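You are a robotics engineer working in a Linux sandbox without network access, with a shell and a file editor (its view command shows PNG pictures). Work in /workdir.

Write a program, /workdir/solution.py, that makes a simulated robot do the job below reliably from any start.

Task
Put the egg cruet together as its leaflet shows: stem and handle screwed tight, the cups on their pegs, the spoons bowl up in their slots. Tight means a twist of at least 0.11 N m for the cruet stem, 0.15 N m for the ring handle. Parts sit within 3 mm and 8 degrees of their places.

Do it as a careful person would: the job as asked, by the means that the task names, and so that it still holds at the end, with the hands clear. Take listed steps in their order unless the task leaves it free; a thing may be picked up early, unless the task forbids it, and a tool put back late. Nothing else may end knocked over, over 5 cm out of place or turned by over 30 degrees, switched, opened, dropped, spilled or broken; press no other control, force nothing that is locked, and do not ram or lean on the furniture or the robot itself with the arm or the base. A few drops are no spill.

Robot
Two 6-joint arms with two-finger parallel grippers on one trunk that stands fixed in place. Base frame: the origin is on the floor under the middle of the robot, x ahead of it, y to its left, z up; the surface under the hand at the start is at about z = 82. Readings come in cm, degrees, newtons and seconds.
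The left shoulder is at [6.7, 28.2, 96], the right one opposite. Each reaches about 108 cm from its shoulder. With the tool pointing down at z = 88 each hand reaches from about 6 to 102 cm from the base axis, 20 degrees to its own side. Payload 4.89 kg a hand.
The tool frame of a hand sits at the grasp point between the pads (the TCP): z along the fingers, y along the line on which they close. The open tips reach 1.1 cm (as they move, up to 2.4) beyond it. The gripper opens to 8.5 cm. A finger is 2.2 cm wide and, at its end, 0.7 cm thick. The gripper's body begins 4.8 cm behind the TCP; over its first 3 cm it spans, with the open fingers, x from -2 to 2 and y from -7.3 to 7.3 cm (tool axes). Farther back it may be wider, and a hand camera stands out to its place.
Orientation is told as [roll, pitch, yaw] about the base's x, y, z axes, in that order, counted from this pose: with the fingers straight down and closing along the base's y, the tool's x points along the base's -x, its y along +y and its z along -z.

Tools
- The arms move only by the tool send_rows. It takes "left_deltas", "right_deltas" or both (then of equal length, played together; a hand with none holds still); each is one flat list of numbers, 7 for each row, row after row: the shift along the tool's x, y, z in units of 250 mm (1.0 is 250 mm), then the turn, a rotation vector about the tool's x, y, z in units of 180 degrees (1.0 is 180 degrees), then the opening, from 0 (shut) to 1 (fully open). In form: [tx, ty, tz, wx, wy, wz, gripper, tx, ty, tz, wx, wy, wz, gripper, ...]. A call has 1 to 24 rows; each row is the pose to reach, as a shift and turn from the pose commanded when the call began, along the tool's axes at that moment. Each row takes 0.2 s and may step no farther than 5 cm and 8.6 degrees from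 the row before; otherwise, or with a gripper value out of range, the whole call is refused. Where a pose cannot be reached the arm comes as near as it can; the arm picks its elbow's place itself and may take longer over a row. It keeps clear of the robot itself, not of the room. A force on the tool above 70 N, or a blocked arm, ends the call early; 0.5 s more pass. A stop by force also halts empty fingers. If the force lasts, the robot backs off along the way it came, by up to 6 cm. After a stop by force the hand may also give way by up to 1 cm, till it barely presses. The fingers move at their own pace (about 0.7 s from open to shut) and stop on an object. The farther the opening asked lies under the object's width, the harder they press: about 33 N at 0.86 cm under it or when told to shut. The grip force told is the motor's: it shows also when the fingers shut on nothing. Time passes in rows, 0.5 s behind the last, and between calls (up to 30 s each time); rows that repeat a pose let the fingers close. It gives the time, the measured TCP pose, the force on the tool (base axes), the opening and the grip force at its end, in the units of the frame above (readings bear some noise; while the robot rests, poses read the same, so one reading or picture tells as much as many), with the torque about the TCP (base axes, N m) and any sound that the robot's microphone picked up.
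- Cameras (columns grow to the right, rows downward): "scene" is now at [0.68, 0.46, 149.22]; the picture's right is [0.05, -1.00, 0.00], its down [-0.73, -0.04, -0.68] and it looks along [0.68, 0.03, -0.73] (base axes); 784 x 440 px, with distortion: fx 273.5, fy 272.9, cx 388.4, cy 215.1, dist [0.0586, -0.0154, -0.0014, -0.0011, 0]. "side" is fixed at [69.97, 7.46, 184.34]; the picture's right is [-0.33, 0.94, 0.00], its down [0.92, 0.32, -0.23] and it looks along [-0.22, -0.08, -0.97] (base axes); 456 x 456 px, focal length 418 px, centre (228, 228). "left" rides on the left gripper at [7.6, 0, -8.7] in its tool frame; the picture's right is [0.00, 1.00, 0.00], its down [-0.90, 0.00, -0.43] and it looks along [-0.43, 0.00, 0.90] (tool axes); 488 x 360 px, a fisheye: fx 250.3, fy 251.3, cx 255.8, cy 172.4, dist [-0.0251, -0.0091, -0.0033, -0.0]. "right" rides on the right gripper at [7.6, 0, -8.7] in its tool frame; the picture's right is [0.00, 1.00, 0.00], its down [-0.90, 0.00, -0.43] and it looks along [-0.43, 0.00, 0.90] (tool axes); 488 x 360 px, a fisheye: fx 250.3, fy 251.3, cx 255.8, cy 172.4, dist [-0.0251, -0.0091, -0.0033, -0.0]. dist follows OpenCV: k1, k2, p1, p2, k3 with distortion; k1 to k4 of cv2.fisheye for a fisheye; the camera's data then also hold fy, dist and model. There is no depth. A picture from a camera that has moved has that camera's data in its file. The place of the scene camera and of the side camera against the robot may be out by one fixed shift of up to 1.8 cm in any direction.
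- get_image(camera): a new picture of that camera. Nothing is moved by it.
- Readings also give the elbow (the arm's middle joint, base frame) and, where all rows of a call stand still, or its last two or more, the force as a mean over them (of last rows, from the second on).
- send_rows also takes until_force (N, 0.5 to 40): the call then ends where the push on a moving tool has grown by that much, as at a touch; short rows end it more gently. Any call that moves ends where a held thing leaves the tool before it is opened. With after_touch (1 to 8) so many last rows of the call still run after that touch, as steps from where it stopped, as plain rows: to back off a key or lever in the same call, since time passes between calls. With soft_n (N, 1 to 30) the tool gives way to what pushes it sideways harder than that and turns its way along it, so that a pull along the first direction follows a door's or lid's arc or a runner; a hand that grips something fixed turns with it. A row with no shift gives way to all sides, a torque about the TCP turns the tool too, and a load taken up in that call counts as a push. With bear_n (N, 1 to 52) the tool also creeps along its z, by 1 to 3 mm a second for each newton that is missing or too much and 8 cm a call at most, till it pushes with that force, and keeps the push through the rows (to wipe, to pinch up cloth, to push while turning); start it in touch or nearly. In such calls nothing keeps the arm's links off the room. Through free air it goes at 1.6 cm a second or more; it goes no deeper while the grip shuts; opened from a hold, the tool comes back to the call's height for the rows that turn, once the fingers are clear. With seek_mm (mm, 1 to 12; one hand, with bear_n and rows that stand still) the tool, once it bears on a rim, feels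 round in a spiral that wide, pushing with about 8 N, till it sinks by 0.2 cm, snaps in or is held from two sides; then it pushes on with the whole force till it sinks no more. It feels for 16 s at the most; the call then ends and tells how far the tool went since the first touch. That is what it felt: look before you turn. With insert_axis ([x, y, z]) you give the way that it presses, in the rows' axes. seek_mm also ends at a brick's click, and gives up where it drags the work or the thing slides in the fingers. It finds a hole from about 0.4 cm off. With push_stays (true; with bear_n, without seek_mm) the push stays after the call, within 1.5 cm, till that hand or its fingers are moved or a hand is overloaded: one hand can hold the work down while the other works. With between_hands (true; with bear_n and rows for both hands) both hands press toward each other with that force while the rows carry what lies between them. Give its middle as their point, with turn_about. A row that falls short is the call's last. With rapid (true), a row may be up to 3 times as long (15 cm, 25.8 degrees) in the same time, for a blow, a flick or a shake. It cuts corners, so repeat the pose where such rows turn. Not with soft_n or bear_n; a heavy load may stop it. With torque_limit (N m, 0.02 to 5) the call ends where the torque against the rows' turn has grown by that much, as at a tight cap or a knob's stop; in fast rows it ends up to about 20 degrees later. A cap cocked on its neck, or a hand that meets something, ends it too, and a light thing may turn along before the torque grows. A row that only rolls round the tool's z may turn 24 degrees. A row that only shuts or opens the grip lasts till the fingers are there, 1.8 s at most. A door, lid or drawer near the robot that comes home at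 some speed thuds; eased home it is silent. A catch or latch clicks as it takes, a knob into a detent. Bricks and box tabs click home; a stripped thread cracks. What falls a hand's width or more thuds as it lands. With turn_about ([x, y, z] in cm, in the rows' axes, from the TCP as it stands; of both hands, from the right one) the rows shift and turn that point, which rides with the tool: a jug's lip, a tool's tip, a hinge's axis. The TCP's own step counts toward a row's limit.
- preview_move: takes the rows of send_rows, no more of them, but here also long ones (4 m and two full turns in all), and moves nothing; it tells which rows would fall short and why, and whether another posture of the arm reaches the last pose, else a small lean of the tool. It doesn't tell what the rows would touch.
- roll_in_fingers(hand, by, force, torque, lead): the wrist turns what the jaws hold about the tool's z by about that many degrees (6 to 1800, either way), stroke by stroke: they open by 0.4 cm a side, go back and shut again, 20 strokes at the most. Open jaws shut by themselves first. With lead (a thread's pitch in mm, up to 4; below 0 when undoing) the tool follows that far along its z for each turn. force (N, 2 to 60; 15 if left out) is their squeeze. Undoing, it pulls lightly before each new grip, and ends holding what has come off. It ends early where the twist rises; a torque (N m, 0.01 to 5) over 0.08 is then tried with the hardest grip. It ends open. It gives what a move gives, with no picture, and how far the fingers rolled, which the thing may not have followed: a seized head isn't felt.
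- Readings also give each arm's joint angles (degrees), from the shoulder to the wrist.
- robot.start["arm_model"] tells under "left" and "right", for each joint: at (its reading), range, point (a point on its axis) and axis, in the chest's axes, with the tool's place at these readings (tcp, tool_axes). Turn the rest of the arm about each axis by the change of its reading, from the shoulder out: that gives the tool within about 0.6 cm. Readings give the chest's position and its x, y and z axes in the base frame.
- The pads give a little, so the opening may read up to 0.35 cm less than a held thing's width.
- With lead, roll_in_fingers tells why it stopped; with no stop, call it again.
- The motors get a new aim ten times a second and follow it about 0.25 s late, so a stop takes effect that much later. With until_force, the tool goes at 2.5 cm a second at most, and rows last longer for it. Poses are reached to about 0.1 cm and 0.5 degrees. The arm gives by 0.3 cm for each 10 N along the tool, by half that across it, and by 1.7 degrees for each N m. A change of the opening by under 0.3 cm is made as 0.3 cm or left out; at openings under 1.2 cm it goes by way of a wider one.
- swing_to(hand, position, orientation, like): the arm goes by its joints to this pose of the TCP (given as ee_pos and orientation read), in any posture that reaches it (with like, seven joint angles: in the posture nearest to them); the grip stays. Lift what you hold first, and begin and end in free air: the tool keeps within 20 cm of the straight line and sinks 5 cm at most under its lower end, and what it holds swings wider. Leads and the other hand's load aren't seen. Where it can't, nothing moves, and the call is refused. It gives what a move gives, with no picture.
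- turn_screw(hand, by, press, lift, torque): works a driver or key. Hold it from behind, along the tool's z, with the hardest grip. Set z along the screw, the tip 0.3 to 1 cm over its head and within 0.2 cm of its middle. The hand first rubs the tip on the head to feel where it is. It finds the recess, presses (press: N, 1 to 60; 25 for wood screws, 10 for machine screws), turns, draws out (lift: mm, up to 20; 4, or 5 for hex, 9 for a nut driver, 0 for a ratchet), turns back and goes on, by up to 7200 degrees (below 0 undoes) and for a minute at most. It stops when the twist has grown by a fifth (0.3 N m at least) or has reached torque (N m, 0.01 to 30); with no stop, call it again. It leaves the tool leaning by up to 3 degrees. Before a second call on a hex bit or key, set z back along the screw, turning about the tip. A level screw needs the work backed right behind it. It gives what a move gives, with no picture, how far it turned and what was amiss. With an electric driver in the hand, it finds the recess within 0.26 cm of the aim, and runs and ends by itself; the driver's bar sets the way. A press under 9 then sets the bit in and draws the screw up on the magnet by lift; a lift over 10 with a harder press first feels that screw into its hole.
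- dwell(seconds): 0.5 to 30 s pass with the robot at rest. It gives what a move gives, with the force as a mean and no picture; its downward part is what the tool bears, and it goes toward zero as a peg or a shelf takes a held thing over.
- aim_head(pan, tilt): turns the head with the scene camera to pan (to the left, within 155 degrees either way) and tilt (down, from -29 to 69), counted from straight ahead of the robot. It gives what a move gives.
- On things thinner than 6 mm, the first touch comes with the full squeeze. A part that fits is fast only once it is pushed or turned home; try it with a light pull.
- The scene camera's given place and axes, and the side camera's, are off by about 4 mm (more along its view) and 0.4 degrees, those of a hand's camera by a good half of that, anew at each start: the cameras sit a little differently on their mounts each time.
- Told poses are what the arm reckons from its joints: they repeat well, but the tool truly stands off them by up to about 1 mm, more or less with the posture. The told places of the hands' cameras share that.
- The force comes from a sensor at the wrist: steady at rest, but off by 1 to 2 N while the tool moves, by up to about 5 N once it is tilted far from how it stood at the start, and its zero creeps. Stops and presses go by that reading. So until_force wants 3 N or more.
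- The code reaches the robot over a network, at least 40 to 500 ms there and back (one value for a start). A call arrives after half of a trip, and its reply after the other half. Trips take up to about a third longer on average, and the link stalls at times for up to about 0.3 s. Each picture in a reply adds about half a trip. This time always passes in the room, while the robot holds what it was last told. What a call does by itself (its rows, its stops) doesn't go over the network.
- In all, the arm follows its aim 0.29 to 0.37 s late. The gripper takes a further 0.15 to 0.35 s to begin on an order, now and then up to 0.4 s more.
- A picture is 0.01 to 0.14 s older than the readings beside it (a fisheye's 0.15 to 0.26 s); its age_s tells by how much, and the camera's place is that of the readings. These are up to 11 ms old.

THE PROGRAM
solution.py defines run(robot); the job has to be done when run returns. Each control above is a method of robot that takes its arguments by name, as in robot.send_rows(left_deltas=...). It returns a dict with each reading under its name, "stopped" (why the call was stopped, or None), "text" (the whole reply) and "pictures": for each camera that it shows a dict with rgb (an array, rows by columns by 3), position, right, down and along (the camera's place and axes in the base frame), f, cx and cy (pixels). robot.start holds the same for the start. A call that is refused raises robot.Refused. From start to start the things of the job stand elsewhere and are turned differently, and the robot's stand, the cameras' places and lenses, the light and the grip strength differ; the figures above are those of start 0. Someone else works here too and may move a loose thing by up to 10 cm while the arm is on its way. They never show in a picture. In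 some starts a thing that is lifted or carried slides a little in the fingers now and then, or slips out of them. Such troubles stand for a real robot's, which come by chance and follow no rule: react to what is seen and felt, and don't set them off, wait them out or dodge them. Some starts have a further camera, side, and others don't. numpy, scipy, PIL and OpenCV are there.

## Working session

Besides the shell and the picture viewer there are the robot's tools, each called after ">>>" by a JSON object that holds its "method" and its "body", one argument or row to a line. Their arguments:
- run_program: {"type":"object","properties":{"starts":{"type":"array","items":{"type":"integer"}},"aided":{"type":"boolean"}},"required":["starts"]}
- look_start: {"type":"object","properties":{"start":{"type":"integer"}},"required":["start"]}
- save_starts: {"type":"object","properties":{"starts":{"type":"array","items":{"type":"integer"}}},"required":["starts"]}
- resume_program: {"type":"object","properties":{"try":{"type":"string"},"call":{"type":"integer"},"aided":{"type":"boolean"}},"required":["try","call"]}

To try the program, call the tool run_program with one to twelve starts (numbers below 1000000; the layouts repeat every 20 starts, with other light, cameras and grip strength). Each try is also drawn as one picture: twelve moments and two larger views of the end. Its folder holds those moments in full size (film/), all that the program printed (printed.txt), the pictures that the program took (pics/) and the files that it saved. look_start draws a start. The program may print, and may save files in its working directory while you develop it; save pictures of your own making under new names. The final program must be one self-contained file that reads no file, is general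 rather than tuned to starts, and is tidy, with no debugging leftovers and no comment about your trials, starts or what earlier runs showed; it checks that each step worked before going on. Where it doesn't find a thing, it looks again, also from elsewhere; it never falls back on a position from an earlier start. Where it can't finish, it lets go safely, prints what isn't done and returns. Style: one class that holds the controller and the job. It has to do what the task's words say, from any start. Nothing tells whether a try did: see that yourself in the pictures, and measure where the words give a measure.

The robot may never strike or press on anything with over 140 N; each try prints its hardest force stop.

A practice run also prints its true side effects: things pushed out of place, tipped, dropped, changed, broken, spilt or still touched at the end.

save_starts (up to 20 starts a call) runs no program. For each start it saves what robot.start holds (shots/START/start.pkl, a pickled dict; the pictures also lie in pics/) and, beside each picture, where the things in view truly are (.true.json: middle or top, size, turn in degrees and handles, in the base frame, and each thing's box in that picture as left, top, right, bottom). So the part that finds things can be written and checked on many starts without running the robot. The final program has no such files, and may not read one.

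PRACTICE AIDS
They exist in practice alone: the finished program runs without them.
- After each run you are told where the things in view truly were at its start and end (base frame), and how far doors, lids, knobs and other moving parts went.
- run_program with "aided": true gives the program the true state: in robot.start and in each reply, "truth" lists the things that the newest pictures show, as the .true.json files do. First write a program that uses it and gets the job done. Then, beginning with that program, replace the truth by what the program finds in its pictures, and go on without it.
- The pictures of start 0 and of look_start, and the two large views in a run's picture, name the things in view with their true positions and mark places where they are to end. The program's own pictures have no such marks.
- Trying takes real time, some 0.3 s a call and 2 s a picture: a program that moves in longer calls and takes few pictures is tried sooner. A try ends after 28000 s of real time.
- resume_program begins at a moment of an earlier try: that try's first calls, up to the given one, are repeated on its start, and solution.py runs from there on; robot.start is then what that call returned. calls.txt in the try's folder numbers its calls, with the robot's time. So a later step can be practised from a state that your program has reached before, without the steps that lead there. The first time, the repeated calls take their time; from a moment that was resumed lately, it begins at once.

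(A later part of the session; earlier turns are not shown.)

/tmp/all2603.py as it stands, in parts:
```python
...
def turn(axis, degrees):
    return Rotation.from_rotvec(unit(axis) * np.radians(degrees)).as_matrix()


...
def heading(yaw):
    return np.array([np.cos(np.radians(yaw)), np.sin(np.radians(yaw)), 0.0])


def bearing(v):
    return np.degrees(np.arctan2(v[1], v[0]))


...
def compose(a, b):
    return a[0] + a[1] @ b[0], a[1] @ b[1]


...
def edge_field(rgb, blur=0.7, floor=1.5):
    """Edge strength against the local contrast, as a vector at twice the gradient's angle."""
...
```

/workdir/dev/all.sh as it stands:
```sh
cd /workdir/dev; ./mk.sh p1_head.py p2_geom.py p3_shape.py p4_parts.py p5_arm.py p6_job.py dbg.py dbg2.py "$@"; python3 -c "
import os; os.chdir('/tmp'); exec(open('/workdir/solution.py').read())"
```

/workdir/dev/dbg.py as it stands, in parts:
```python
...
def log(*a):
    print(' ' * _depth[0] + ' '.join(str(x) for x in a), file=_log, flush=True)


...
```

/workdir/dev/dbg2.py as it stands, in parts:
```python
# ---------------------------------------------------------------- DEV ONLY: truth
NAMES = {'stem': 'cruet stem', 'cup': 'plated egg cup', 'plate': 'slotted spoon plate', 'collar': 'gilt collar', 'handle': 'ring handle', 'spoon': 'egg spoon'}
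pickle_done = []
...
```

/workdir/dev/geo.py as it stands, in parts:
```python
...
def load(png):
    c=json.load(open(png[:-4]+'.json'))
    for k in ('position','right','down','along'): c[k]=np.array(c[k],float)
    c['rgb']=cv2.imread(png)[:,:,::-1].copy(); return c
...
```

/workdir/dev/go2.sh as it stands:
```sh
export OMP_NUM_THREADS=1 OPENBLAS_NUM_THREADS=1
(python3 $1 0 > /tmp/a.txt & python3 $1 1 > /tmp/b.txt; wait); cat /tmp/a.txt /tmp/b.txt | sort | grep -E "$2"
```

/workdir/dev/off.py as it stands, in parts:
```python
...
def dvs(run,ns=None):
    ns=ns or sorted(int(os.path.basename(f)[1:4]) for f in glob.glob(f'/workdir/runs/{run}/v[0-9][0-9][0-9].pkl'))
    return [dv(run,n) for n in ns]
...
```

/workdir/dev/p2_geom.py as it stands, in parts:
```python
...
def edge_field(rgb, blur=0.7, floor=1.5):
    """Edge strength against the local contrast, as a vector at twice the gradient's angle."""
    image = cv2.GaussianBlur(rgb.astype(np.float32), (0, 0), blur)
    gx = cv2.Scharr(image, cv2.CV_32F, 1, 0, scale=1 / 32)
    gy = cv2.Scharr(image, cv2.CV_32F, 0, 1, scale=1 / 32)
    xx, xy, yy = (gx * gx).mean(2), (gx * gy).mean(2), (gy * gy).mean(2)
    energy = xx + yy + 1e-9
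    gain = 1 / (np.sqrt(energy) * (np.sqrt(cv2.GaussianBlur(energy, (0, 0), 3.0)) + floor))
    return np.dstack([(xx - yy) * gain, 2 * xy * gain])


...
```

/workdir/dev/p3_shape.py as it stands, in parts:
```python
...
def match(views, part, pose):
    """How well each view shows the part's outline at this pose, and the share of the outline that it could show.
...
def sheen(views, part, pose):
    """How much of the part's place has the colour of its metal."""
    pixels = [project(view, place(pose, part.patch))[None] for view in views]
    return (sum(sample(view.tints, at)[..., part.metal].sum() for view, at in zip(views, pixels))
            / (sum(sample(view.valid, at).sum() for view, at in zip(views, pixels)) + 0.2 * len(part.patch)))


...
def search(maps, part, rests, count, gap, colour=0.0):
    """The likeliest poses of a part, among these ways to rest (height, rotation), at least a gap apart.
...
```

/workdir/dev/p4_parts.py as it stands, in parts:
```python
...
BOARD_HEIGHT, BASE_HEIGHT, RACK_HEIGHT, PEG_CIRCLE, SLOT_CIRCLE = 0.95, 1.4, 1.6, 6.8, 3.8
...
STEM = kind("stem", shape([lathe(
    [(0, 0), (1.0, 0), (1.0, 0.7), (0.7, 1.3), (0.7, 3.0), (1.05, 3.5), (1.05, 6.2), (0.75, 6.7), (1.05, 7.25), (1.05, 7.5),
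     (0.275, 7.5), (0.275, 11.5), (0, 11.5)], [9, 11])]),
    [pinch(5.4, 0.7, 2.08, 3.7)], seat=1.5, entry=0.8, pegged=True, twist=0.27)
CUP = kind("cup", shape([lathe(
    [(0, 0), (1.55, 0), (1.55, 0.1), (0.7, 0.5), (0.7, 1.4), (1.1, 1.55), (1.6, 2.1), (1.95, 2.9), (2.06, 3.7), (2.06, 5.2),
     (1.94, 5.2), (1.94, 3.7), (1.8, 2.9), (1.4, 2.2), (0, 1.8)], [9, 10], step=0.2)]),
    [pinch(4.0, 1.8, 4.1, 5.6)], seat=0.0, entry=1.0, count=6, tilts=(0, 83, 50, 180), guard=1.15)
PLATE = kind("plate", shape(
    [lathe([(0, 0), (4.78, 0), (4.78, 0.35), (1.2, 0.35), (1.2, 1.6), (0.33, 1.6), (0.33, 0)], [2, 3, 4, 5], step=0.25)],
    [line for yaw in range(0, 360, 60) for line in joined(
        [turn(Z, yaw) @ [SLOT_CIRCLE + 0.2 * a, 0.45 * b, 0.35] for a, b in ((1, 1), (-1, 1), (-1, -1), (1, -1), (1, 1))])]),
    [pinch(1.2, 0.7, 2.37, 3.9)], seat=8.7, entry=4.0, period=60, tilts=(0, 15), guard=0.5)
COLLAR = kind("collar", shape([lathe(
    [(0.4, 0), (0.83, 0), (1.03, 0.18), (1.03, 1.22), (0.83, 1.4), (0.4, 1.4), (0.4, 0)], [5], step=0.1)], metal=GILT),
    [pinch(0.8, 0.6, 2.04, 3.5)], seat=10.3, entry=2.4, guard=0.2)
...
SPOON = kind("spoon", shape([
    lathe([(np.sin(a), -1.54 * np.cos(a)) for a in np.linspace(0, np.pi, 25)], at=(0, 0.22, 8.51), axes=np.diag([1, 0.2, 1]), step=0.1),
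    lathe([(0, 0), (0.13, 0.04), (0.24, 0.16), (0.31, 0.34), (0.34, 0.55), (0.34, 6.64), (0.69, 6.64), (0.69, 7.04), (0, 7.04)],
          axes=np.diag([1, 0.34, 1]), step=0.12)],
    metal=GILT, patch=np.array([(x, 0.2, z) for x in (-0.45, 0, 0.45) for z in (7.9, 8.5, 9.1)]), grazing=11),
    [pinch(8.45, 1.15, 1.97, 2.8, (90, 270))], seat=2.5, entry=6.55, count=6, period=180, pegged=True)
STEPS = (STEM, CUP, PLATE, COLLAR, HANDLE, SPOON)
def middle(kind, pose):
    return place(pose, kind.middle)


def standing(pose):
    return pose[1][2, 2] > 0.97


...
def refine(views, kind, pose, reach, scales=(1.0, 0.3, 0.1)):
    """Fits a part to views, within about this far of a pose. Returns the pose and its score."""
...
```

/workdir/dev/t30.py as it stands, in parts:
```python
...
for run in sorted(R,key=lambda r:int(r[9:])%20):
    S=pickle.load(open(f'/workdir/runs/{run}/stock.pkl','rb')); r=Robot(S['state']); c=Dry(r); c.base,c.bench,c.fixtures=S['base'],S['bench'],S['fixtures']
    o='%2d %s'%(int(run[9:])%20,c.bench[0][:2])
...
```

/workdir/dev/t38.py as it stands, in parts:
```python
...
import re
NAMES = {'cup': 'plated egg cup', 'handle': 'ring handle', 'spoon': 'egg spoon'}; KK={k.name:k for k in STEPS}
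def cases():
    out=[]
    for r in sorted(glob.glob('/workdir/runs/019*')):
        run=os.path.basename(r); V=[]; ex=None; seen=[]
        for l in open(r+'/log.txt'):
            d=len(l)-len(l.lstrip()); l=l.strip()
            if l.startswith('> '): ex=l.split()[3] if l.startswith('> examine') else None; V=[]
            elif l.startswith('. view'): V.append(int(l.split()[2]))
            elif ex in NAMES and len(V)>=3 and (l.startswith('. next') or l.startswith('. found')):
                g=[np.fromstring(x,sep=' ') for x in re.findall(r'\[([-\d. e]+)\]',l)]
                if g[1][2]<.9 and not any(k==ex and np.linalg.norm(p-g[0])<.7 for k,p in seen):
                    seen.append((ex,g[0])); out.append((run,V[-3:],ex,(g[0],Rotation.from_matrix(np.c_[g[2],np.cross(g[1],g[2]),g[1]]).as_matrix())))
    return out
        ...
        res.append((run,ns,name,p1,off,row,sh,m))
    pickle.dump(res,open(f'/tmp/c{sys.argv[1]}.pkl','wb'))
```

```bash
cd /workdir/dev; ./L 019_102 700 790 . 210 | head -70; cat t36.py
```

```text
. t=702.5 r n=11 [65.85 19.69 97.38] [-0.2 -10.1 8.0] F [-0.4 0.2 0.0] Tz 0.02 w 2.79
. view 93 right
. fit [view92,view93] <[66.91 19.68 83.65] x[-0.19 0.98 0.]> moved [0.07 -0.07 0.05] score 0.49 [0.34 0.65]
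. likeness 0.60 last 0.86
. TRUE confirm spoon true-model [0.19 0.02 0.01] tilt 0/0 yaw -82.0/98
. t=705.1 r n=9 {until_force: 5} [66.66 19.73 93.24] [-0.2 -10.1 8.0] F [-0.4 0.9 0.3] Tz 0.0 w 2.79
. t=706.4 r n=1 [66.65 19.74 93.25] [-0.2 -10.1 8.0] F [-0.3 1.0 0.7] Tz 0.0 w 1.95
. t=708.5 r n=7 [66.65 19.7 102.03] [-0.2 -10.1 8.0] F [-0.6 0.5 -0.5] Tz -0.01 w 1.95
> lower t=708 {hand=right part=spoon@<[66.91 19.68 83.6] x[-0.14 0.99 0.]>
. t=712.7 r n=17 [65.98 -16.81 104.29] [-0.4 -10.1 64.8] F [0.1 0.6 0.2] Tz 0.02 w 1.95
. view 94 right
. TRUE hold0 spoon true-model [0.09 0.09 0.07] tilt 1/0 yaw -26.0/155
. fit [view94] <[66.17 -16.59 94.66] z[-0.01 0 1.] x[-0.9 0.43 -0.01]> moved [0.05 0.01 0.02] score 0.62 [0.62]
. fit [view94] <[65.96 -17.01 94.44] z[0.01 0.05 1.] x[-0.9 0.43 -0.01]> moved [-0.16 -0.41 0.3] score 0.21 [0.21]
. fit [view94] <[66.09 -16.77 93.84] z[0 0.02 1.] x[-0.9 0.43 -0.01]> moved [-0.04 -0.18 0.2] score 0.12 [0.12]
. fit [view94] <[65.93 -17.05 93.34] z[0.02 0.05 1.] x[-0.9 0.43 -0.01]> moved [-0.19 -0.45 0.2] score 0.19 [0.19]
. fit [view94] <[66.29 -16.33 92.99] z[-0.02 -0.02 1.] x[-0.9 0.43 -0.01]> moved [0.17 0.27 0.35] score 0.20 [0.2]
. TRUE hold1 spoon true-model [0.07 0.09 0.05] tilt 1/1 yaw -26.0/155
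> slot_seen t=713 view94 <[66.05 -16.62 85.9] x[-0.9 0.43 0.]> 0.12
. fit [view94] <[67.72 -13.21 92.1] x[-0.43 -0.9 0.]> moved [0.02 -0.02 0.] score 0.47 [0.47]
= <[66.04 -16.75 85.9] x[-0.9 0.43 0.]>
> steer t=713 right <[65.93 -16.97 102.53] z[0.07 0.16 -0.99] x[-0.42 -0.89 -0.17]> [1.42 -0.01 9.53] 0.05
. t=714.1 r n=3 [65.97 -16.9 102.48] [-0.1 -10.0 64.7] F [0.2 0.6 0.2] Tz 0.02 w 1.95
. t=715.8 r n=5 [65.96 -16.98 102.51] [0.1 -9.9 64.7] F [-0.2 0.8 0.1] Tz 0.01 w 1.95
. t=721.0 r n=23 {until_force: 4} [66.0 -16.97 95.57] [0.1 -9.9 64.7] F [0.1 0.5 0.3] Tz 0.03 w 1.95 STOP22 force
. t=722.3 r n=1 [65.99 -16.97 95.57] [0.1 -9.9 64.7] F [-0.2 0.7 -0.2] Tz 0.02 w 2.85
. t=723.6 r n=3 [65.69 -17.64 99.66] [0.1 -9.9 64.7] F [-0.5 0.7 0.0] Tz 0.0 w 2.85
. view 95 right
. shown spoon 4 [0.69]
. TRUE shown spoon true-model [0.05 0.02 0.11] tilt 0/0 yaw -26.0/154
> fetch t=724 spoon
> carry t=724 {hand=right part=spoon@<[66.31 23.75 83.6] x[-0.14 0.99 0.]>
> take t=724 {hand=right part=spoon@<[66.31 23.75 83.6] x[-0.14 0.99 0.]>
> approach t=724 right spoon@<[66.31 23.75 83.6] x[-0.14 0.99 0.]>
. t=726.7 r n=11 [69.56 17.46 101.96] [0.0 -25.0 118.1] F [-0.5 0.5 0.3] Tz 0.0 w 8.49
. view 96 right
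. t=729.9 r n=12 [65.33 23.64 97.32] [0.0 10.1 -171.8] F [-0.5 0.7 -0.6] Tz -0.01 w 2.79
. view 97 right
. fit [view96,view97] <[66.37 23.68 83.73] x[-0.1 0.99 0.]> moved [0.06 -0.06 0.13] score 0.36 [0.07 0.65]
. likeness 0.54 last 0.80
. TRUE confirm spoon true-model [0.13 0.02 0.01] tilt 0/0 yaw -82.0/98
. t=732.6 r n=9 {until_force: 5} [66.11 23.67 93.32] [-0.1 10.1 -171.9] F [-0.6 0.8 0.1] Tz 0.0 w 2.79
. t=733.9 r n=1 [66.11 23.68 93.33] [-0.1 10.1 -171.9] F [-0.3 0.9 0.3] Tz 0.0 w 1.95
. t=736.0 r n=7 [66.06 23.66 102.03] [0.0 10.1 -171.9] F [-0.7 0.7 -0.6] Tz -0.01 w 1.95
> lower t=736 {hand=right part=spoon@<[66.37 23.68 83.6] x[-0.14 0.99 0.]>
. t=741.5 r n=24 [71.53 -11.35 104.28] [0.7 9.1 12.3] F [-0.5 0.6 -0.4] Tz 0.01 w 1.95
. t=742.6 r n=2 [71.79 -12.81 104.38] [-0.3 9.9 4.8] F [-0.2 0.6 -0.6] Tz 0.01 w 1.95
. view 98 right
. TRUE hold0 spoon true-model [-0.15 -0.05 0.06] tilt 0/0 yaw 94.0/-85
. fit [view98] <[71.25 -12.9 94.75] z[0.03 0.01 1.] x[0.08 -1. 0.01]> moved [-0.32 -0.04 0.1] score 0.81 [0.81]
. fit [view98] <[71.46 -12.88 94.06] z[0.01 0.01 1.] x[0.08 -1. 0.]> moved [-0.11 -0.02 -0.09] score 0.48 [0.48]
. fit [view98] <[71.5 -12.9 94.] z[0 0.01 1.] x[0.08 -1. 0.01]> moved [-0.07 -0.03 0.35] score 0.46 [0.46]
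. fit [view98] <[71.73 -12.85 93.22] z[-0.02 0 1.] x[0.08 -1. 0.]> moved [0.15 0.02 0.07] score 0.08 [0.08]
. fit [view98] <[71.82 -12.82 93.] z[-0.03 0 1.] x[0.08 -1. 0.]> moved [0.24 0.05 0.35] score 0.08 [0.08]
. TRUE hold1 spoon true-model [-0.02 -0.03 -0.04] tilt 0/2 yaw 94.0/-85
> slot_seen t=743 view98 <[71.48 -12.9 85.9] x[0.08 -1. 0.]> 0.12
. fit [view98] <[67.62 -13.13 92.1] x[1. 0.07 0.]> moved [-0.08 0.06 0.] score 0.44 [0.44]
= <[71.29 -12.89 85.9] x[0.08 -1. 0.]>
> steer t=743 right <[71.5 -12.87 102.54] z[-0.14 -0.01 -0.99] x[-0.99 -0.08 0.14]> [-1.12 0 9.58] 0.05
. t=744.0 r n=3 [71.55 -12.83 102.54] [-0.2 7.7 4.9] F [0.1 0.2 -0.5] Tz 0.03 w 1.95
. t=745.7 r n=5 [71.48 -12.8 102.56] [-0.2 7.8 4.9] F [-0.1 0.3 -0.4] Tz 0.02 w 1.95
. t=750.9 r n=23 {until_force: 4} [71.6 -12.77 95.64] [-0.2 7.7 4.9] F [0.1 0.4 0.2] Tz 0.03 w 1.95 STOP22 force
. t=752.2 r n=1 [71.6 -12.77 95.64] [-0.2 7.7 4.9] F [-0.2 0.4 -0.2] Tz 0.02 w 2.85
. t=753.5 r n=3 [72.09 -12.76 99.79] [-0.2 7.7 4.8] F [-0.4 0.3 -0.3] Tz 0.01 w 2.85
. view 99 right
. shown spoon 0 [0.68]
. TRUE shown spoon true-model [-0.08 0.1 0.11] tilt 0/0 yaw 95.0/-86
> inspect t=754
. t=757.7 r n=17 [66.84 -9.67 103.14] [0.2 0.0 -74.7] F [-0.6 0.3 -0.1] Tz 0.02 w 8.53
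. view 100 right
from off import *
import re
def holdfit(v,pose):
    ax=v.tool[1][:,1]; ab=pose[1][:,2]*8.45
    return fit([v],SPOON.look,pose,[shift(Z,.5),swing(ax,6,ab),swing(np.cross(ax,Z),9,ab)])
def taps(run):
    n=None; out=[]
    for l in open(f'/workdir/runs/{run}/log.txt'):
        l=l.strip()
        if l.startswith('. view'): n=int(l.split()[2])
        elif l.startswith('. fit') and '92.1' in l and 'z[0. 0. 1.]' in l: g=re.findall(r'\[([-\d. e]+)\]',l); plate=np.fromstring(g[0],sep=' '),np.fromstring(g[2],sep=' '); ps=float(l.split('score')[1].split()[0])
        elif l.startswith('. t='):
            g=re.findall(r'\[([-\d., ]+)\]',l); f=f'/workdir/runs/{run}/h{n or 0:03d}.pkl'
            if "'until_force': 4" in l and os.path.exists(f):
                name,pinch,hold=pickle.load(open(f,'rb'))
                if name=='spoon' and eval(g[0])[2]>93:
                    v=dv(run,n); p0=compose(compose(v.tool,inverse(hold)),(-.15*Y,np.eye(3)))
                    if v.width>1.9: out.append(Record(n=n,v=v,p0=p0,plate=plate,ps=ps,last=last,ok=eval(g[0])[2]<97,z=eval(g[0])[2]))
            last=np.array(eval(g[-3])),Rotation.from_euler('xyz',eval(g[-2]),degrees=True).as_matrix()@DOWN
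    return out
def rel(t,p):
    d=place(t.last,compose(inverse(t.v.tool),p)[0])-t.plate[0]-3.8*t.plate[1]; return d@t.plate[1],d@np.cross(Z,t.plate[1])
def show(t,p,s):
    c=(p[0]+t.plate[0]+3.8*t.plate[1])/2; im=draw(t.v,SPOON.look,p,half=26,size=260,centre=c); u=project(t.v,place((t.plate[0],turn(Z,bearing(t.plate[1]))),outline(PLATE.look,np.array([9,0,18.]))[0]))
    for q in (u-project(t.v,c))*5+130: cv2.circle(im,(int(q[0]),int(q[1])),1,(255,0,0),-1)
    return label(im,'%d %s %+.2f s%.2f p%.2f'%(t.n,'OK' if t.ok else 'no',rel(t,p)[0],s,t.ps))
if __name__=='__main__':
    sheet([show(t,*holdfit(t.v,t.p0)) for run in ('019_start104','019_start109') for t in taps(run)[:12]],6,'/workdir/v/a.png')
```

```bash
cd /workdir/dev; cat > t39.py <<'EOF'
from off import *
import re
NAMES = {'stem': 'cruet stem', 'cup': 'plated egg cup', 'plate': 'slotted spoon plate', 'collar': 'gilt collar', 'handle': 'ring handle', 'spoon': 'egg spoon'}; KK={k.name:k for k in STEPS}
def vivid(rgb,k):
    im=rgb.astype(np.float32); g=im.mean(2,keepdims=True); return g+k*(im-g)
def ppose(l):
    g=[np.fromstring(x,sep=' ') for x in re.findall(r'\[([-\d. e]+)\]',l[l.index('<'):])]
    return g[0],Rotation.from_matrix(np.c_[g[2],np.cross(g[1],g[2]),g[1]]).as_matrix()
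def seatpose(base,K,seat):
    out=heading(60*seat+30*(K is SPOON)); p=K.seat*Z+out*(PEG_CIRCLE if K is CUP else SLOT_CIRCLE if K is SPOON else 0)
    return compose(base,(p,turn(Z,bearing(out)-90 if K is SPOON else 30)))
def cases(run):
    conf=[];sh=[];V=[];t=0;insp=False
    for l in open(f'/workdir/runs/{run}/log.txt'):
        l=l.strip(); m=re.search(r' t=([\d.]+)',l)
        if m: t=float(m[1])
        if t>1200: break
        if l.startswith('> approach'): V=[]; name=l.split()[4].split('@')[0]; prior=ppose(l); insp=False
        elif l.startswith('> inspect'): V=[]; insp=True
        elif l.startswith('> '): insp=False
        elif l.startswith('. view'): V.append(int(l.split()[2]))
        elif l.startswith('. TRUE confirm') or l.startswith('. TRUE lost'):
            if len(V)<=2: conf.append((name,list(V),prior))
        elif l.startswith('. shown'):
            key=tuple(V) if insp else (V[-1],)
            if not sh or sh[-1][0]!=key: sh.append((key,None if insp else (l.split()[2],int(l.split()[3]))))
    return conf,sh
if __name__=='__main__':
  res=[]
  for r in sorted(glob.glob('/workdir/runs/019*'))[int(sys.argv[1])::2]:
    run=os.path.basename(r); conf,sh=cases(run); S=pickle.load(open(r+'/stock.pkl','rb'))
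    for name,ns,prior in conf:
        V=dvs(run,ns); K=KK[name]; row=[]
        for k in (1,3):
            for v in V: v.field=edge_field(vivid(v.rgb,k))*v.valid[...,None]
            p,s=refine(V,K,prior,.5); d=min([t['centre']-middle(K,p) for v in V for t in v.truth if t['name']==NAMES[name]],key=np.linalg.norm,default=np.ones(3)*9)
            row.append((d,s,match(V,K.look,p)[0],sheen(V,K.look,p)))
        res.append(('c',run,ns,name,standing(prior),V[-1].hand,row))
    for ns,only in sh:
        V=dvs(run,list(ns)); base=S['base'][V[0].hand]; F={k:[edge_field(vivid(v.rgb,k))*v.valid[...,None] for v in V] for k in (1,3)}
        for K in (STEM,CUP,PLATE,COLLAR,SPOON):
            if only and only[0]!=K.name: continue
            for seat in range(K.count):
                if only and only[1]!=seat: continue
                pose=seatpose(base,K,seat); off=min([np.linalg.norm(t['centre']-middle(K,pose)) for v in V for t in v.truth if t['name']==NAMES[K.name]],default=9); row=[]
                for k in (1,3):
                    for v,f in zip(V,F[k]): v.field=f
                    p,s=refine(V,K,pose,.2,(1,.3)); row.append((s,match(V,K.look,p)[0],np.array([sheen([v],K.look,p) for v in V])))
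                res.append(('s',run,ns,K.name,seat,off,row))
  pickle.dump(res,open(f'/tmp/c{sys.argv[1]}.pkl','wb'))
EOF
time bash go2.sh t39.py .; cat > t40.py <<'EOF'
import pickle,numpy as np
np.set_printoptions(suppress=True,precision=2,linewidth=200)
R=pickle.load(open('/tmp/c0.pkl','rb'))+pickle.load(open('/tmp/c1.pkl','rb'))
for name in 'stem cup plate collar handle spoon'.split():
  for st in (True,False):
    C=[r for r in R if r[0]=='c' and r[3]==name and r[4]==st]
    if not C: continue
    for i in (0,1):
        d=np.array([np.hypot(*r[6][i][0][:2]) for r in C]); ok=d<1.5
        print(name,'st' if st else 'ly',len(C),'k',i,'err',np.percentile(d[ok],[50,90,100]),'score',np.percentile([r[6][i][1] for r,o in zip(C,ok) if o],[0,10,50]),'last',np.percentile([r[6][i][2][-1] for r,o in zip(C,ok) if o],[0,10,50]),'gone',np.array([r[6][i][1] for r,o in zip(C,ok) if not o]))
for name in 'stem cup plate collar spoon'.split():
  for one in (True,False):
    C=[r for r in R if r[0]=='s' and r[3]==name and (len(r[2])==1)==one]
    for i in (0,1):
        g=.5 if name in('collar','spoon') else 0
        f=lambda r:(r[6][i][1]+g*np.minimum(r[6][i][2],.4)).max()
        P=[f(r) for r in C if r[5]<.7]; A=[f(r) for r in C if r[5]>=.7]
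        print(name,'one' if one else 'insp','k',i,len(P),np.sort(P)[:6],len(A),np.sort(A)[-6:])
EOF
python3 t40.py
```

```text
stem st 10 k 0 err [0.05 0.07 0.12] score [0.66 0.66 0.69] last [0.6  0.65 0.77] gone []
stem st 10 k 1 err [0.05 0.07 0.11] score [0.73 0.73 0.75] last [0.73 0.77 0.8 ] gone []
cup st 61 k 0 err [0.06 0.13 0.17] score [0.4  0.68 0.75] last [-0.01  0.64  0.73] gone []
cup st 61 k 1 err [0.06 0.14 0.17] score [0.43 0.74 0.79] last [-0.02  0.69  0.78] gone []
cup ly 13 k 0 err [0.07 0.11 0.97] score [0.2  0.46 0.63] last [0.19 0.49 0.78] gone []
cup ly 13 k 1 err [0.06 0.11 0.97] score [0.2  0.46 0.65] last [0.18 0.5  0.83] gone []
plate st 10 k 0 err [0.06 0.09 0.1 ] score [0.79 0.8  0.85] last [0.74 0.82 0.88] gone []
plate st 10 k 1 err [0.06 0.1  0.1 ] score [0.86 0.87 0.9 ] last [0.85 0.88 0.92] gone []
collar st 10 k 0 err [0.07 0.11 0.15] score [0.49 0.54 0.69] last [0.58 0.6  0.68] gone []
collar st 10 k 1 err [0.07 0.1  0.14] score [0.65 0.67 0.78] last [0.71 0.73 0.81] gone []
handle st 9 k 0 err [0.05 0.09 0.1 ] score [0.5  0.53 0.61] last [0.55 0.6  0.68] gone []
handle st 9 k 1 err [0.05 0.09 0.1 ] score [0.52 0.52 0.61] last [0.57 0.61 0.66] gone []
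handle ly 17 k 0 err [0.1  0.28 0.43] score [0.41 0.47 0.56] last [0.43 0.47 0.57] gone [0.03 0.02]
handle ly 17 k 1 err [0.11 0.27 0.54] score [0.45 0.52 0.62] last [0.47 0.51 0.6 ] gone [0.04 0.02]
spoon st 59 k 0 err [0.08 0.14 0.23] score [0.31 0.39 0.48] last [0.24 0.48 0.63] gone []
spoon st 59 k 1 err [0.08 0.14 0.19] score [0.4  0.43 0.49] last [0.43 0.47 0.67] gone []
spoon ly 2 k 0 err [0.06 0.06 0.06] score [0.62 0.62 0.62] last [0.48 0.48 0.48] gone [0.15]
spoon ly 2 k 1 err [0.06 0.06 0.06] score [0.65 0.65 0.65] last [0.52 0.52 0.52] gone [0.15]
stem one k 0 10 [0.43 0.48 0.49 0.52 0.53 0.56] 0 []
stem one k 1 10 [0.47 0.51 0.54 0.55 0.55 0.57] 0 []
stem insp k 0 22 [0.18 0.19 0.19 0.22 0.22 0.24] 0 []
stem insp k 1 22 [0.17 0.19 0.21 0.21 0.22 0.22] 0 []
cup one k 0 61 [0.64 0.66 0.67 0.67 0.68 0.68] 0 []
cup one k 1 61 [0.66 0.69 0.7  0.7  0.72 0.73] 0 []
cup insp k 0 132 [0.59 0.59 0.6  0.61 0.62 0.63] 0 []
cup insp k 1 132 [0.6  0.6  0.61 0.61 0.62 0.63] 0 []
plate one k 0 10 [0.63 0.63 0.64 0.65 0.71 0.72] 0 []
plate one k 1 10 [0.64 0.66 0.66 0.66 0.71 0.72] 0 []
plate insp k 0 22 [0.46 0.47 0.47 0.49 0.49 0.49] 0 []
plate insp k 1 22 [0.48 0.49 0.5  0.5  0.51 0.51] 0 []
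collar one k 0 10 [0.6  0.62 0.63 0.63 0.65 0.69] 0 []
collar one k 1 10 [0.68 0.7  0.72 0.72 0.74 0.76] 0 []
collar insp k 0 22 [0.28 0.28 0.3  0.3  0.3  0.32] 0 []
collar insp k 1 22 [0.3  0.3  0.32 0.34 0.34 0.34] 0 []
spoon one k 0 53 [0.19 0.23 0.57 0.61 0.62 0.65] 0 []
spoon one k 1 53 [0.12 0.22 0.59 0.62 0.63 0.66] 0 []
spoon insp k 0 62 [0.53 0.53 0.53 0.55 0.56 0.58] 70 [0.41 0.41 0.42 0.42 0.45 0.5 ]
spoon insp k 1 62 [0.6  0.6  0.6  0.62 0.63 0.63] 70 [0.41 0.41 0.42 0.44 0.45 0.46]
real	0m31.916s
user	0m52.215s
sys	0m1.168s
```

```bash
cd /workdir/dev; cat > t41.py <<'EOF'
import pickle,numpy as np
np.set_printoptions(suppress=True,precision=2,linewidth=200)
R=pickle.load(open('/tmp/c0.pkl','rb'))+pickle.load(open('/tmp/c1.pkl','rb'))
C=[r for r in R if r[0]=='s' and r[3]=='spoon' and len(r[2])>1]
for nm,f in (('verdict',lambda r:r[6][1][0]),('maxedge',lambda r:r[6][1][1].max()),('like',lambda r:r[6][1][0]+.5*min(r[6][1][2].mean(),.4)),('sheen',lambda r:r[6][1][2].mean())):
    P=[f(r) for r in C if r[5]<.7]; A=[f(r) for r in C if r[5]>=.7]; print(nm,np.sort(P)[:8],np.sort(A)[-8:])
for r in sorted([r for r in C if r[5]<.7],key=lambda r:r[6][1][0])[:6]: print(r[1:6],r[6][1])
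for r in sorted([r for r in C if r[5]>.7],key=lambda r:-r[6][1][0])[:6]: print(r[1:6],r[6][1])
C=[r for r in R if r[0]=='s' and r[3]=='spoon' and len(r[2])==1]
for r in sorted(C,key=lambda r:r[6][1][0])[:5]: print(r[1:6],r[6][1])
print([ (r[1],r[2],r[6][1]) for r in R if r[0]=='c' and r[6][1][2][-1]<.3])
EOF
python3 t41.py
```

```text
verdict [0.23 0.23 0.24 0.25 0.27 0.27 0.3  0.31] [0.19 0.19 0.19 0.2  0.21 0.23 0.23 0.26]
maxedge [0.4  0.42 0.43 0.45 0.45 0.47 0.47 0.48] [0.3  0.31 0.33 0.33 0.33 0.33 0.34 0.45]
like [0.43 0.43 0.44 0.45 0.47 0.47 0.5  0.51] [0.28 0.28 0.3  0.34 0.35 0.36 0.36 0.38]
sheen [0.28 0.28 0.29 0.29 0.31 0.33 0.35 0.36] [0.23 0.27 0.34 0.39 0.39 0.4  0.43 0.43]
('019_start109', (125, 126, 127), 'spoon', 3, np.float64(0.11286119568206904)) (0.22978178942229696, array([0.19, 0.4 , 0.09]), array([0.43, 0.72, 0.19], dtype=float32))
('019_start104', (132, 133, 134), 'spoon', 1, np.float64(0.10160975012590433)) (0.23303231505482971, array([0.5 , 0.02, 0.18]), array([0.82, 0.  , 0.57], dtype=float32))
('019_start101', (120, 121, 122), 'spoon', 2, np.float64(0.1887257632528322)) (0.23549386987100943, array([0.18, 0.45, 0.08]), array([0.45, 0.73, 0.59], dtype=float32))
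('019_start104', (129, 130, 131), 'spoon', 1, np.float64(0.10160975012590433)) (0.2508517204585346, array([0.49, 0.06, 0.2 ]), array([0.83, 0.  , 0.56], dtype=float32))
('019_start111', (138, 139, 140), 'spoon', 3, np.float64(0.19189573646755795)) (0.26557985831985764, array([0.2 , 0.52, 0.08]), array([0.5 , 0.8 , 0.15], dtype=float32))
('019_start105', (114, 115, 116), 'spoon', 3, np.float64(0.2667752441389943)) (0.26757581052269463, array([0.17, 0.51, 0.13]), array([0.44, 0.83, 0.29], dtype=float32))
('019_start102', (71, 72, 73), 'spoon', 0, np.float64(17.172262684111033)) (0.25505072133505297, array([0.23, 0.45, 0.09]), array([0.31, 0.  , 0.27], dtype=float32))
('019_start101', (120, 121, 122), 'spoon', 0, np.float64(3.7036040383947895)) (0.2337550355669152, array([0.28, 0.09, 0.33]), array([0.  , 0.16, 0.  ], dtype=float32))
('019_start101', (81, 82, 83), 'spoon', 0, np.float64(13.547257325257391)) (0.227246040328385, array([0.21, 0.13, 0.34]), array([0.  , 0.11, 0.  ], dtype=float32))
('019_start101', (81, 82, 83), 'spoon', 4, np.float64(20.062300012443956)) (0.2086871251514888, array([0.27, 0.09, 0.27]), array([0.  , 0.17, 0.  ], dtype=float32))
('019_start108', (113, 114, 115), 'spoon', 1, np.float64(14.355263537740877)) (0.20303915125407448, array([0.28, 0.11, 0.22]), array([0.  , 0.39, 0.  ], dtype=float32))
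('019_start108', (113, 114, 115), 'spoon', 5, np.float64(20.876733273256693)) (0.19448886542153399, array([0.18, 0.13, 0.27]), array([0.  , 0.03, 0.  ], dtype=float32))
('019_start104', (128,), 'spoon', 5, np.float64(0.24808662780314156)) (0.12071019115243209, array([0.12]), array([0.], dtype=float32))
('019_start101', (119,), 'spoon', 5, np.float64(0.25737529491337297)) (0.21937470887967078, array([0.22]), array([0.], dtype=float32))
('019_start105', (105,), 'spoon', 0, np.float64(0.3055144933598853)) (0.49943413647191665, array([0.5]), array([0.18], dtype=float32))
('019_start102', (77,), 'spoon', 3, np.float64(0.1427222948871136)) (0.54027547559813, array([0.54]), array([0.76], dtype=float32))
('019_start108', (145,), 'spoon', 0, np.float64(0.09410520740809326)) (0.5448942645378616, array([0.54]), array([0.15], dtype=float32))
[('019_start100', [35, 36], (array([0.08, 0.06, 0.03]), 0.43038671501958176, array([ 0.88, -0.02]), np.float32(0.08432234))), ('019_start104', [77, 78], (array([-2.15,  1.31, -0.08]), 0.03616002217149453, array([0.  , 0.07]), np.float32(0.23043558))), ('019_start101', [157, 158], (array([-7.74, -4.39, -0.38]), 0.1522552334170018, array([0.11, 0.19]), np.float32(0.0))), ('019_start103', [66, 67], (array([0.14, 0.96, 0.02]), 0.199009876912413, array([0.21, 0.18]), np.float32(0.23210727))), ('019_start108', [75, 76], (array([-2.7 ,  1.18, -0.36]), 0.021224318324716482, array([0.03, 0.01]), np.float32(0.06730162)))]
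```

```bash
cd /workdir/dev; python3 - <<'EOF'
s=open('p2_geom.py').read()
s=s.replace('''    """Edge strength against the local contrast, as a vector at twice the gradient's angle."""
    image = cv2.GaussianBlur(rgb.astype(np.float32), (0, 0), blur)
''','''    """Edge strength against the local contrast, as a vector at twice the gradient's angle. Colour counts threefold."""
    image = cv2.GaussianBlur(rgb.astype(np.float32), (0, 0), blur)
    image = 3 * image - 2 * image.mean(2, keepdims=True)
''')
open('p2_geom.py','w').write(s)
EOF
./L 019_105 0 200 '^>|view|found|next' 130 | awk '/view/{printf "%s ", $3; next}1' | head -50; python3 - <<'EOF'
import pickle,numpy as np
np.set_printoptions(suppress=True,precision=2,linewidth=200)
C=pickle.load(open('/workdir/dev/cands.pkl','rb'))
for name in ('cup','handle','spoon'):
    for w in (0,.25,.5):
        f=lambda c:c[5][2]+w*min(c[6],.4)
        print(name,w,np.sort([f(c) for c in C if c[2]==name and c[4]<.6])[:6],np.sort([f(c) for c in C if c[2]==name and c[4]>=.6])[-8:])
EOF
```

```text
> assemble t=0
> find_base t=0
> measure_base t=0 right [61.56 -7.63 83.4]
1 2 3 4 [view2,view3,view4] [view2,view3,view4] > measure_base t=13 left [61.56 -7.63 83.4]
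5 6 7 8 [view6,view7,view8] [view6,view7,view8] > take_stock t=30
> survey t=30 [[58.68 13.87 85.],[58.1 25.85 85.]] 30 [plate,stem,spoon,handle,collar]
9 10 11 12 13 14 . found 0.77 off 0.12 plate@<[53.97 11.46 82.8] x[1. 0.05 0.]>
. next plate 0.25 off 13.19 <[51.55 24.35 82.19] x[0.71 0.7 0.]>
> examine t=47 plate [[53.97 11.46 83.6],[54.08 11.34 82.99]]
. found 0.70 off 0.07 stem@<[52.3 30.59 82.91] x[1. 0 0.]>
. next stem 0.30 off 25.02 <[62.29 7.66 83.14] x[1. 0 0.]>
> examine t=47 stem [[52.3 30.59 88.66]]
. found 0.77 off 0.27 spoon@<[62.76 10.05 83.38] x[-0.09 1. 0.]>
. found 0.74 off 0.22 spoon@<[62.51 14.07 83.5] x[-0.04 1. 0.]>
. found 0.70 off 0.22 spoon@<[62.14 22.08 83.47] x[-0.04 1. 0.]>
. found 0.69 off 0.23 spoon@<[61.92 26.07 83.48] x[-0.02 1. 0.]>
. found 0.65 off 0.24 spoon@<[62.36 18.06 83.42] x[-0.06 1. 0.]>
. found 0.65 off 0.23 spoon@<[61.74 30.07 83.46] x[-0.02 1. 0.]>
. next spoon 0.14 off 7.57 <[54.66 24.69 83.73] x[-0.17 0.99 0.]>
> examine t=47 spoon [[62.76 10.05 88.37],[62.51 14.07 88.49],[62.14 22.08 88.46],[61.92 26.07 88.47],[62.36 18.06 88.41],[61.74 3
. next handle 0.36 off 15.25 <[61.4 32.99 82.19] x[0.58 0.82 0.]>
> examine t=47 handle [[50.69 21.72 84.04],[50.71 21.82 83.86],[51.13 22.15 83.86],[51.13 22.15 83.82],[51.45 20.87 83.98],[51.51 
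15 16 17 . next handle 0.34 off 1.60 <[52.09 22.15 81.99] x[-0.69 0.72 0.]>
. found 0.70 off 0.11 handle@<[48.36 23.49 83.7] z[0.85 -0.53 0.05] x[0.5 0.78 -0.38]>
. next handle 0.49 off 1.76 <[52.56 17.8 84.14] z[-0.22 0.97 -0.12] x[-0.96 -0.19 0.2]>
. next handle 0.49 off 1.76 <[52.56 17.8 84.14] z[-0.22 0.97 -0.12] x[-0.96 -0.19 0.2]>
. found 0.65 off 0.14 collar@<[58.67 23.9 82.87] x[1. 0 0.]>
. next collar 0.27 off 9.39 <[68.14 22.86 82.8] x[1. 0 0.]>
> examine t=66 collar [[58.67 23.9 83.57],[58.92 23.92 82.89]]
> survey t=66 [[60.74 -28.08 85.],[61.32 -40.07 85.]] 30 [cup]
18 19 20 21 22 23 . found 0.78 off 0.16 cup@<[59.02 -25.33 82.85] x[1. 0 0.]>
. found 0.75 off 0.22 cup@<[65.05 -24.58 82.8] x[1. 0 0.]>
. found 0.75 off 0.22 cup@<[60.85 -40.24 83.14] x[1. 0 0.]>
. found 0.72 off 0.27 cup@<[66.07 -32.14 82.8] x[1. 0 0.]>
. found 0.72 off 0.21 cup@<[59.94 -32.66 83.14] x[1. 0 0.]>
. found 0.70 off 0.03 cup@<[66.9 -39.63 82.98] x[1. 0 0.]>
. next cup 0.30 off 4.11 <[67.26 -28.23 82.76] x[1. 0 0.]>
> examine t=90 cup [[59.02 -25.33 85.45],[65.05 -24.58 85.4],[60.85 -40.24 85.74],[66.07 -32.14 85.4],[59.94 -32.66 85.74],[66.9 -
> fetch t=90 stem
> carry t=90 {hand=left part=stem@<[52.3 30.59 82.91] x[1. 0 0.]>
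> take t=90 {hand=left part=stem@<[52.3 30.59 82.91] x[1. 0 0.]>
> approach t=90 left stem@<[52.3 30.59 82.91] x[1. 0 0.]>
24 25 [view24,view25] > lower t=107 {hand=left part=stem@<[52.34 30.56 82.95] x[1. 0 0.]>
26 [view26] [view26] [view26] [view26] [view26] > steer t=109 left <[60.73 -7.07 93.36] z[0 0 -1.] x[-0.89 0.46 0.]> [0.02 0.01 7.21] 0.09
27 > screw t=116 stem@<[60.71 -7.06 84.9] x[0.89 -0.46 0.]>
cup 0 [0.37 0.53 0.61 0.63 0.63 0.65] [0.23 0.24 0.26 0.26 0.27 0.27 0.32 0.33]
cup 0.25 [0.42 0.6  0.68 0.68 0.69 0.71] [0.3  0.3  0.31 0.31 0.36 0.36 0.39 0.41]
cup 0.5 [0.48 0.67 0.73 0.76 0.76 0.76] [0.34 0.35 0.36 0.41 0.45 0.46 0.47 0.48]
handle 0 [0.53 0.54 0.54 0.56 0.57 0.59] [0.34 0.35 0.35 0.35 0.37 0.38 0.45 0.47]
handle 0.25 [0.59 0.6  0.62 0.64 0.67 0.67] [0.41 0.41 0.41 0.42 0.43 0.44 0.52 0.53]
handle 0.5 [0.62 0.66 0.69 0.73 0.74 0.74] [0.48 0.48 0.49 0.49 0.5  0.51 0.58 0.6 ]
spoon 0 [0.2  0.22 0.61 0.66 0.68 0.7 ] [0.29 0.29 0.29 0.32 0.34 0.4  0.41 0.49]
spoon 0.25 [0.3  0.32 0.71 0.76 0.78 0.8 ] [0.34 0.34 0.37 0.38 0.39 0.5  0.51 0.59]
spoon 0.5 [0.4  0.42 0.81 0.86 0.88 0.9 ] [0.44 0.44 0.47 0.48 0.49 0.6  0.61 0.69]
```

```bash
cd /workdir/dev; for r in 016_67 017_94; do ./L $r 0 130 '^>|\. view' 60 | awk '/view/{printf "%s ", $3; next}1' | head -24 | tr '\n' ';'; echo; ls ../runs/${r/_/_start} | grep -v '^[vh][0-9]' | tr '\n' ' '; done
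```

```text
> find_base t=0;> measure_base t=0 right [77.3 -9.29 83.4];1 2 3 4 > measure_base t=14 left [77.3 -9.29 83.4];5 6 7 > take_stock t=29;> survey t=29 [[75.92 12.71 85.],[75.7 24.71 85.]] 30 [plate;8 9 10 11 12 13 > survey t=46 [[76.69 -29.28 85.],[76.91 -41.28 85.]] 30 [cu;14 15 16 17 18 19 20 21 22 23 24 25 
calls.txt close.pkl film.png log.txt printed.txt solution.py stock.pkl truth.pkl > assemble t=0;> find_base t=0;> measure_base t=0 right [79.06 -6.5 83.4];1 2 3 4 > measure_base t=16 left [79.06 -6.5 83.4];5 6 7 > take_stock t=33;> survey t=33 [[79.24 13.86 85.],[80.36 25.81 85.]] 30 [plat;8 9 10 11 12 13 > survey t=52 [[75.91 20.88 83.69]] 19.00 [handle];14 15 16 > survey t=82 [[75.29 -27.95 85.],[74.16 -39.9 85.]] 30 [cup;17 18 19 20 21 22 > fetch t=113 stem;> plan t=113 stem@<[75.24 31.32 82.89] x[1. 0 0.]>;> carry t=113 stem@<[75.24 31.32 82.89] x[1. 0 0.]>;> take t=113 left stem@<[75.24 31.32 82.89] x[1. 0 0.]>;> approach t=113 left stem@<[75.24 31.32 82.89] x[1. 0 0.]>;23 24 
calls.txt film.png log.txt printed.txt solution.py stock.pkl truth.pkl 
```

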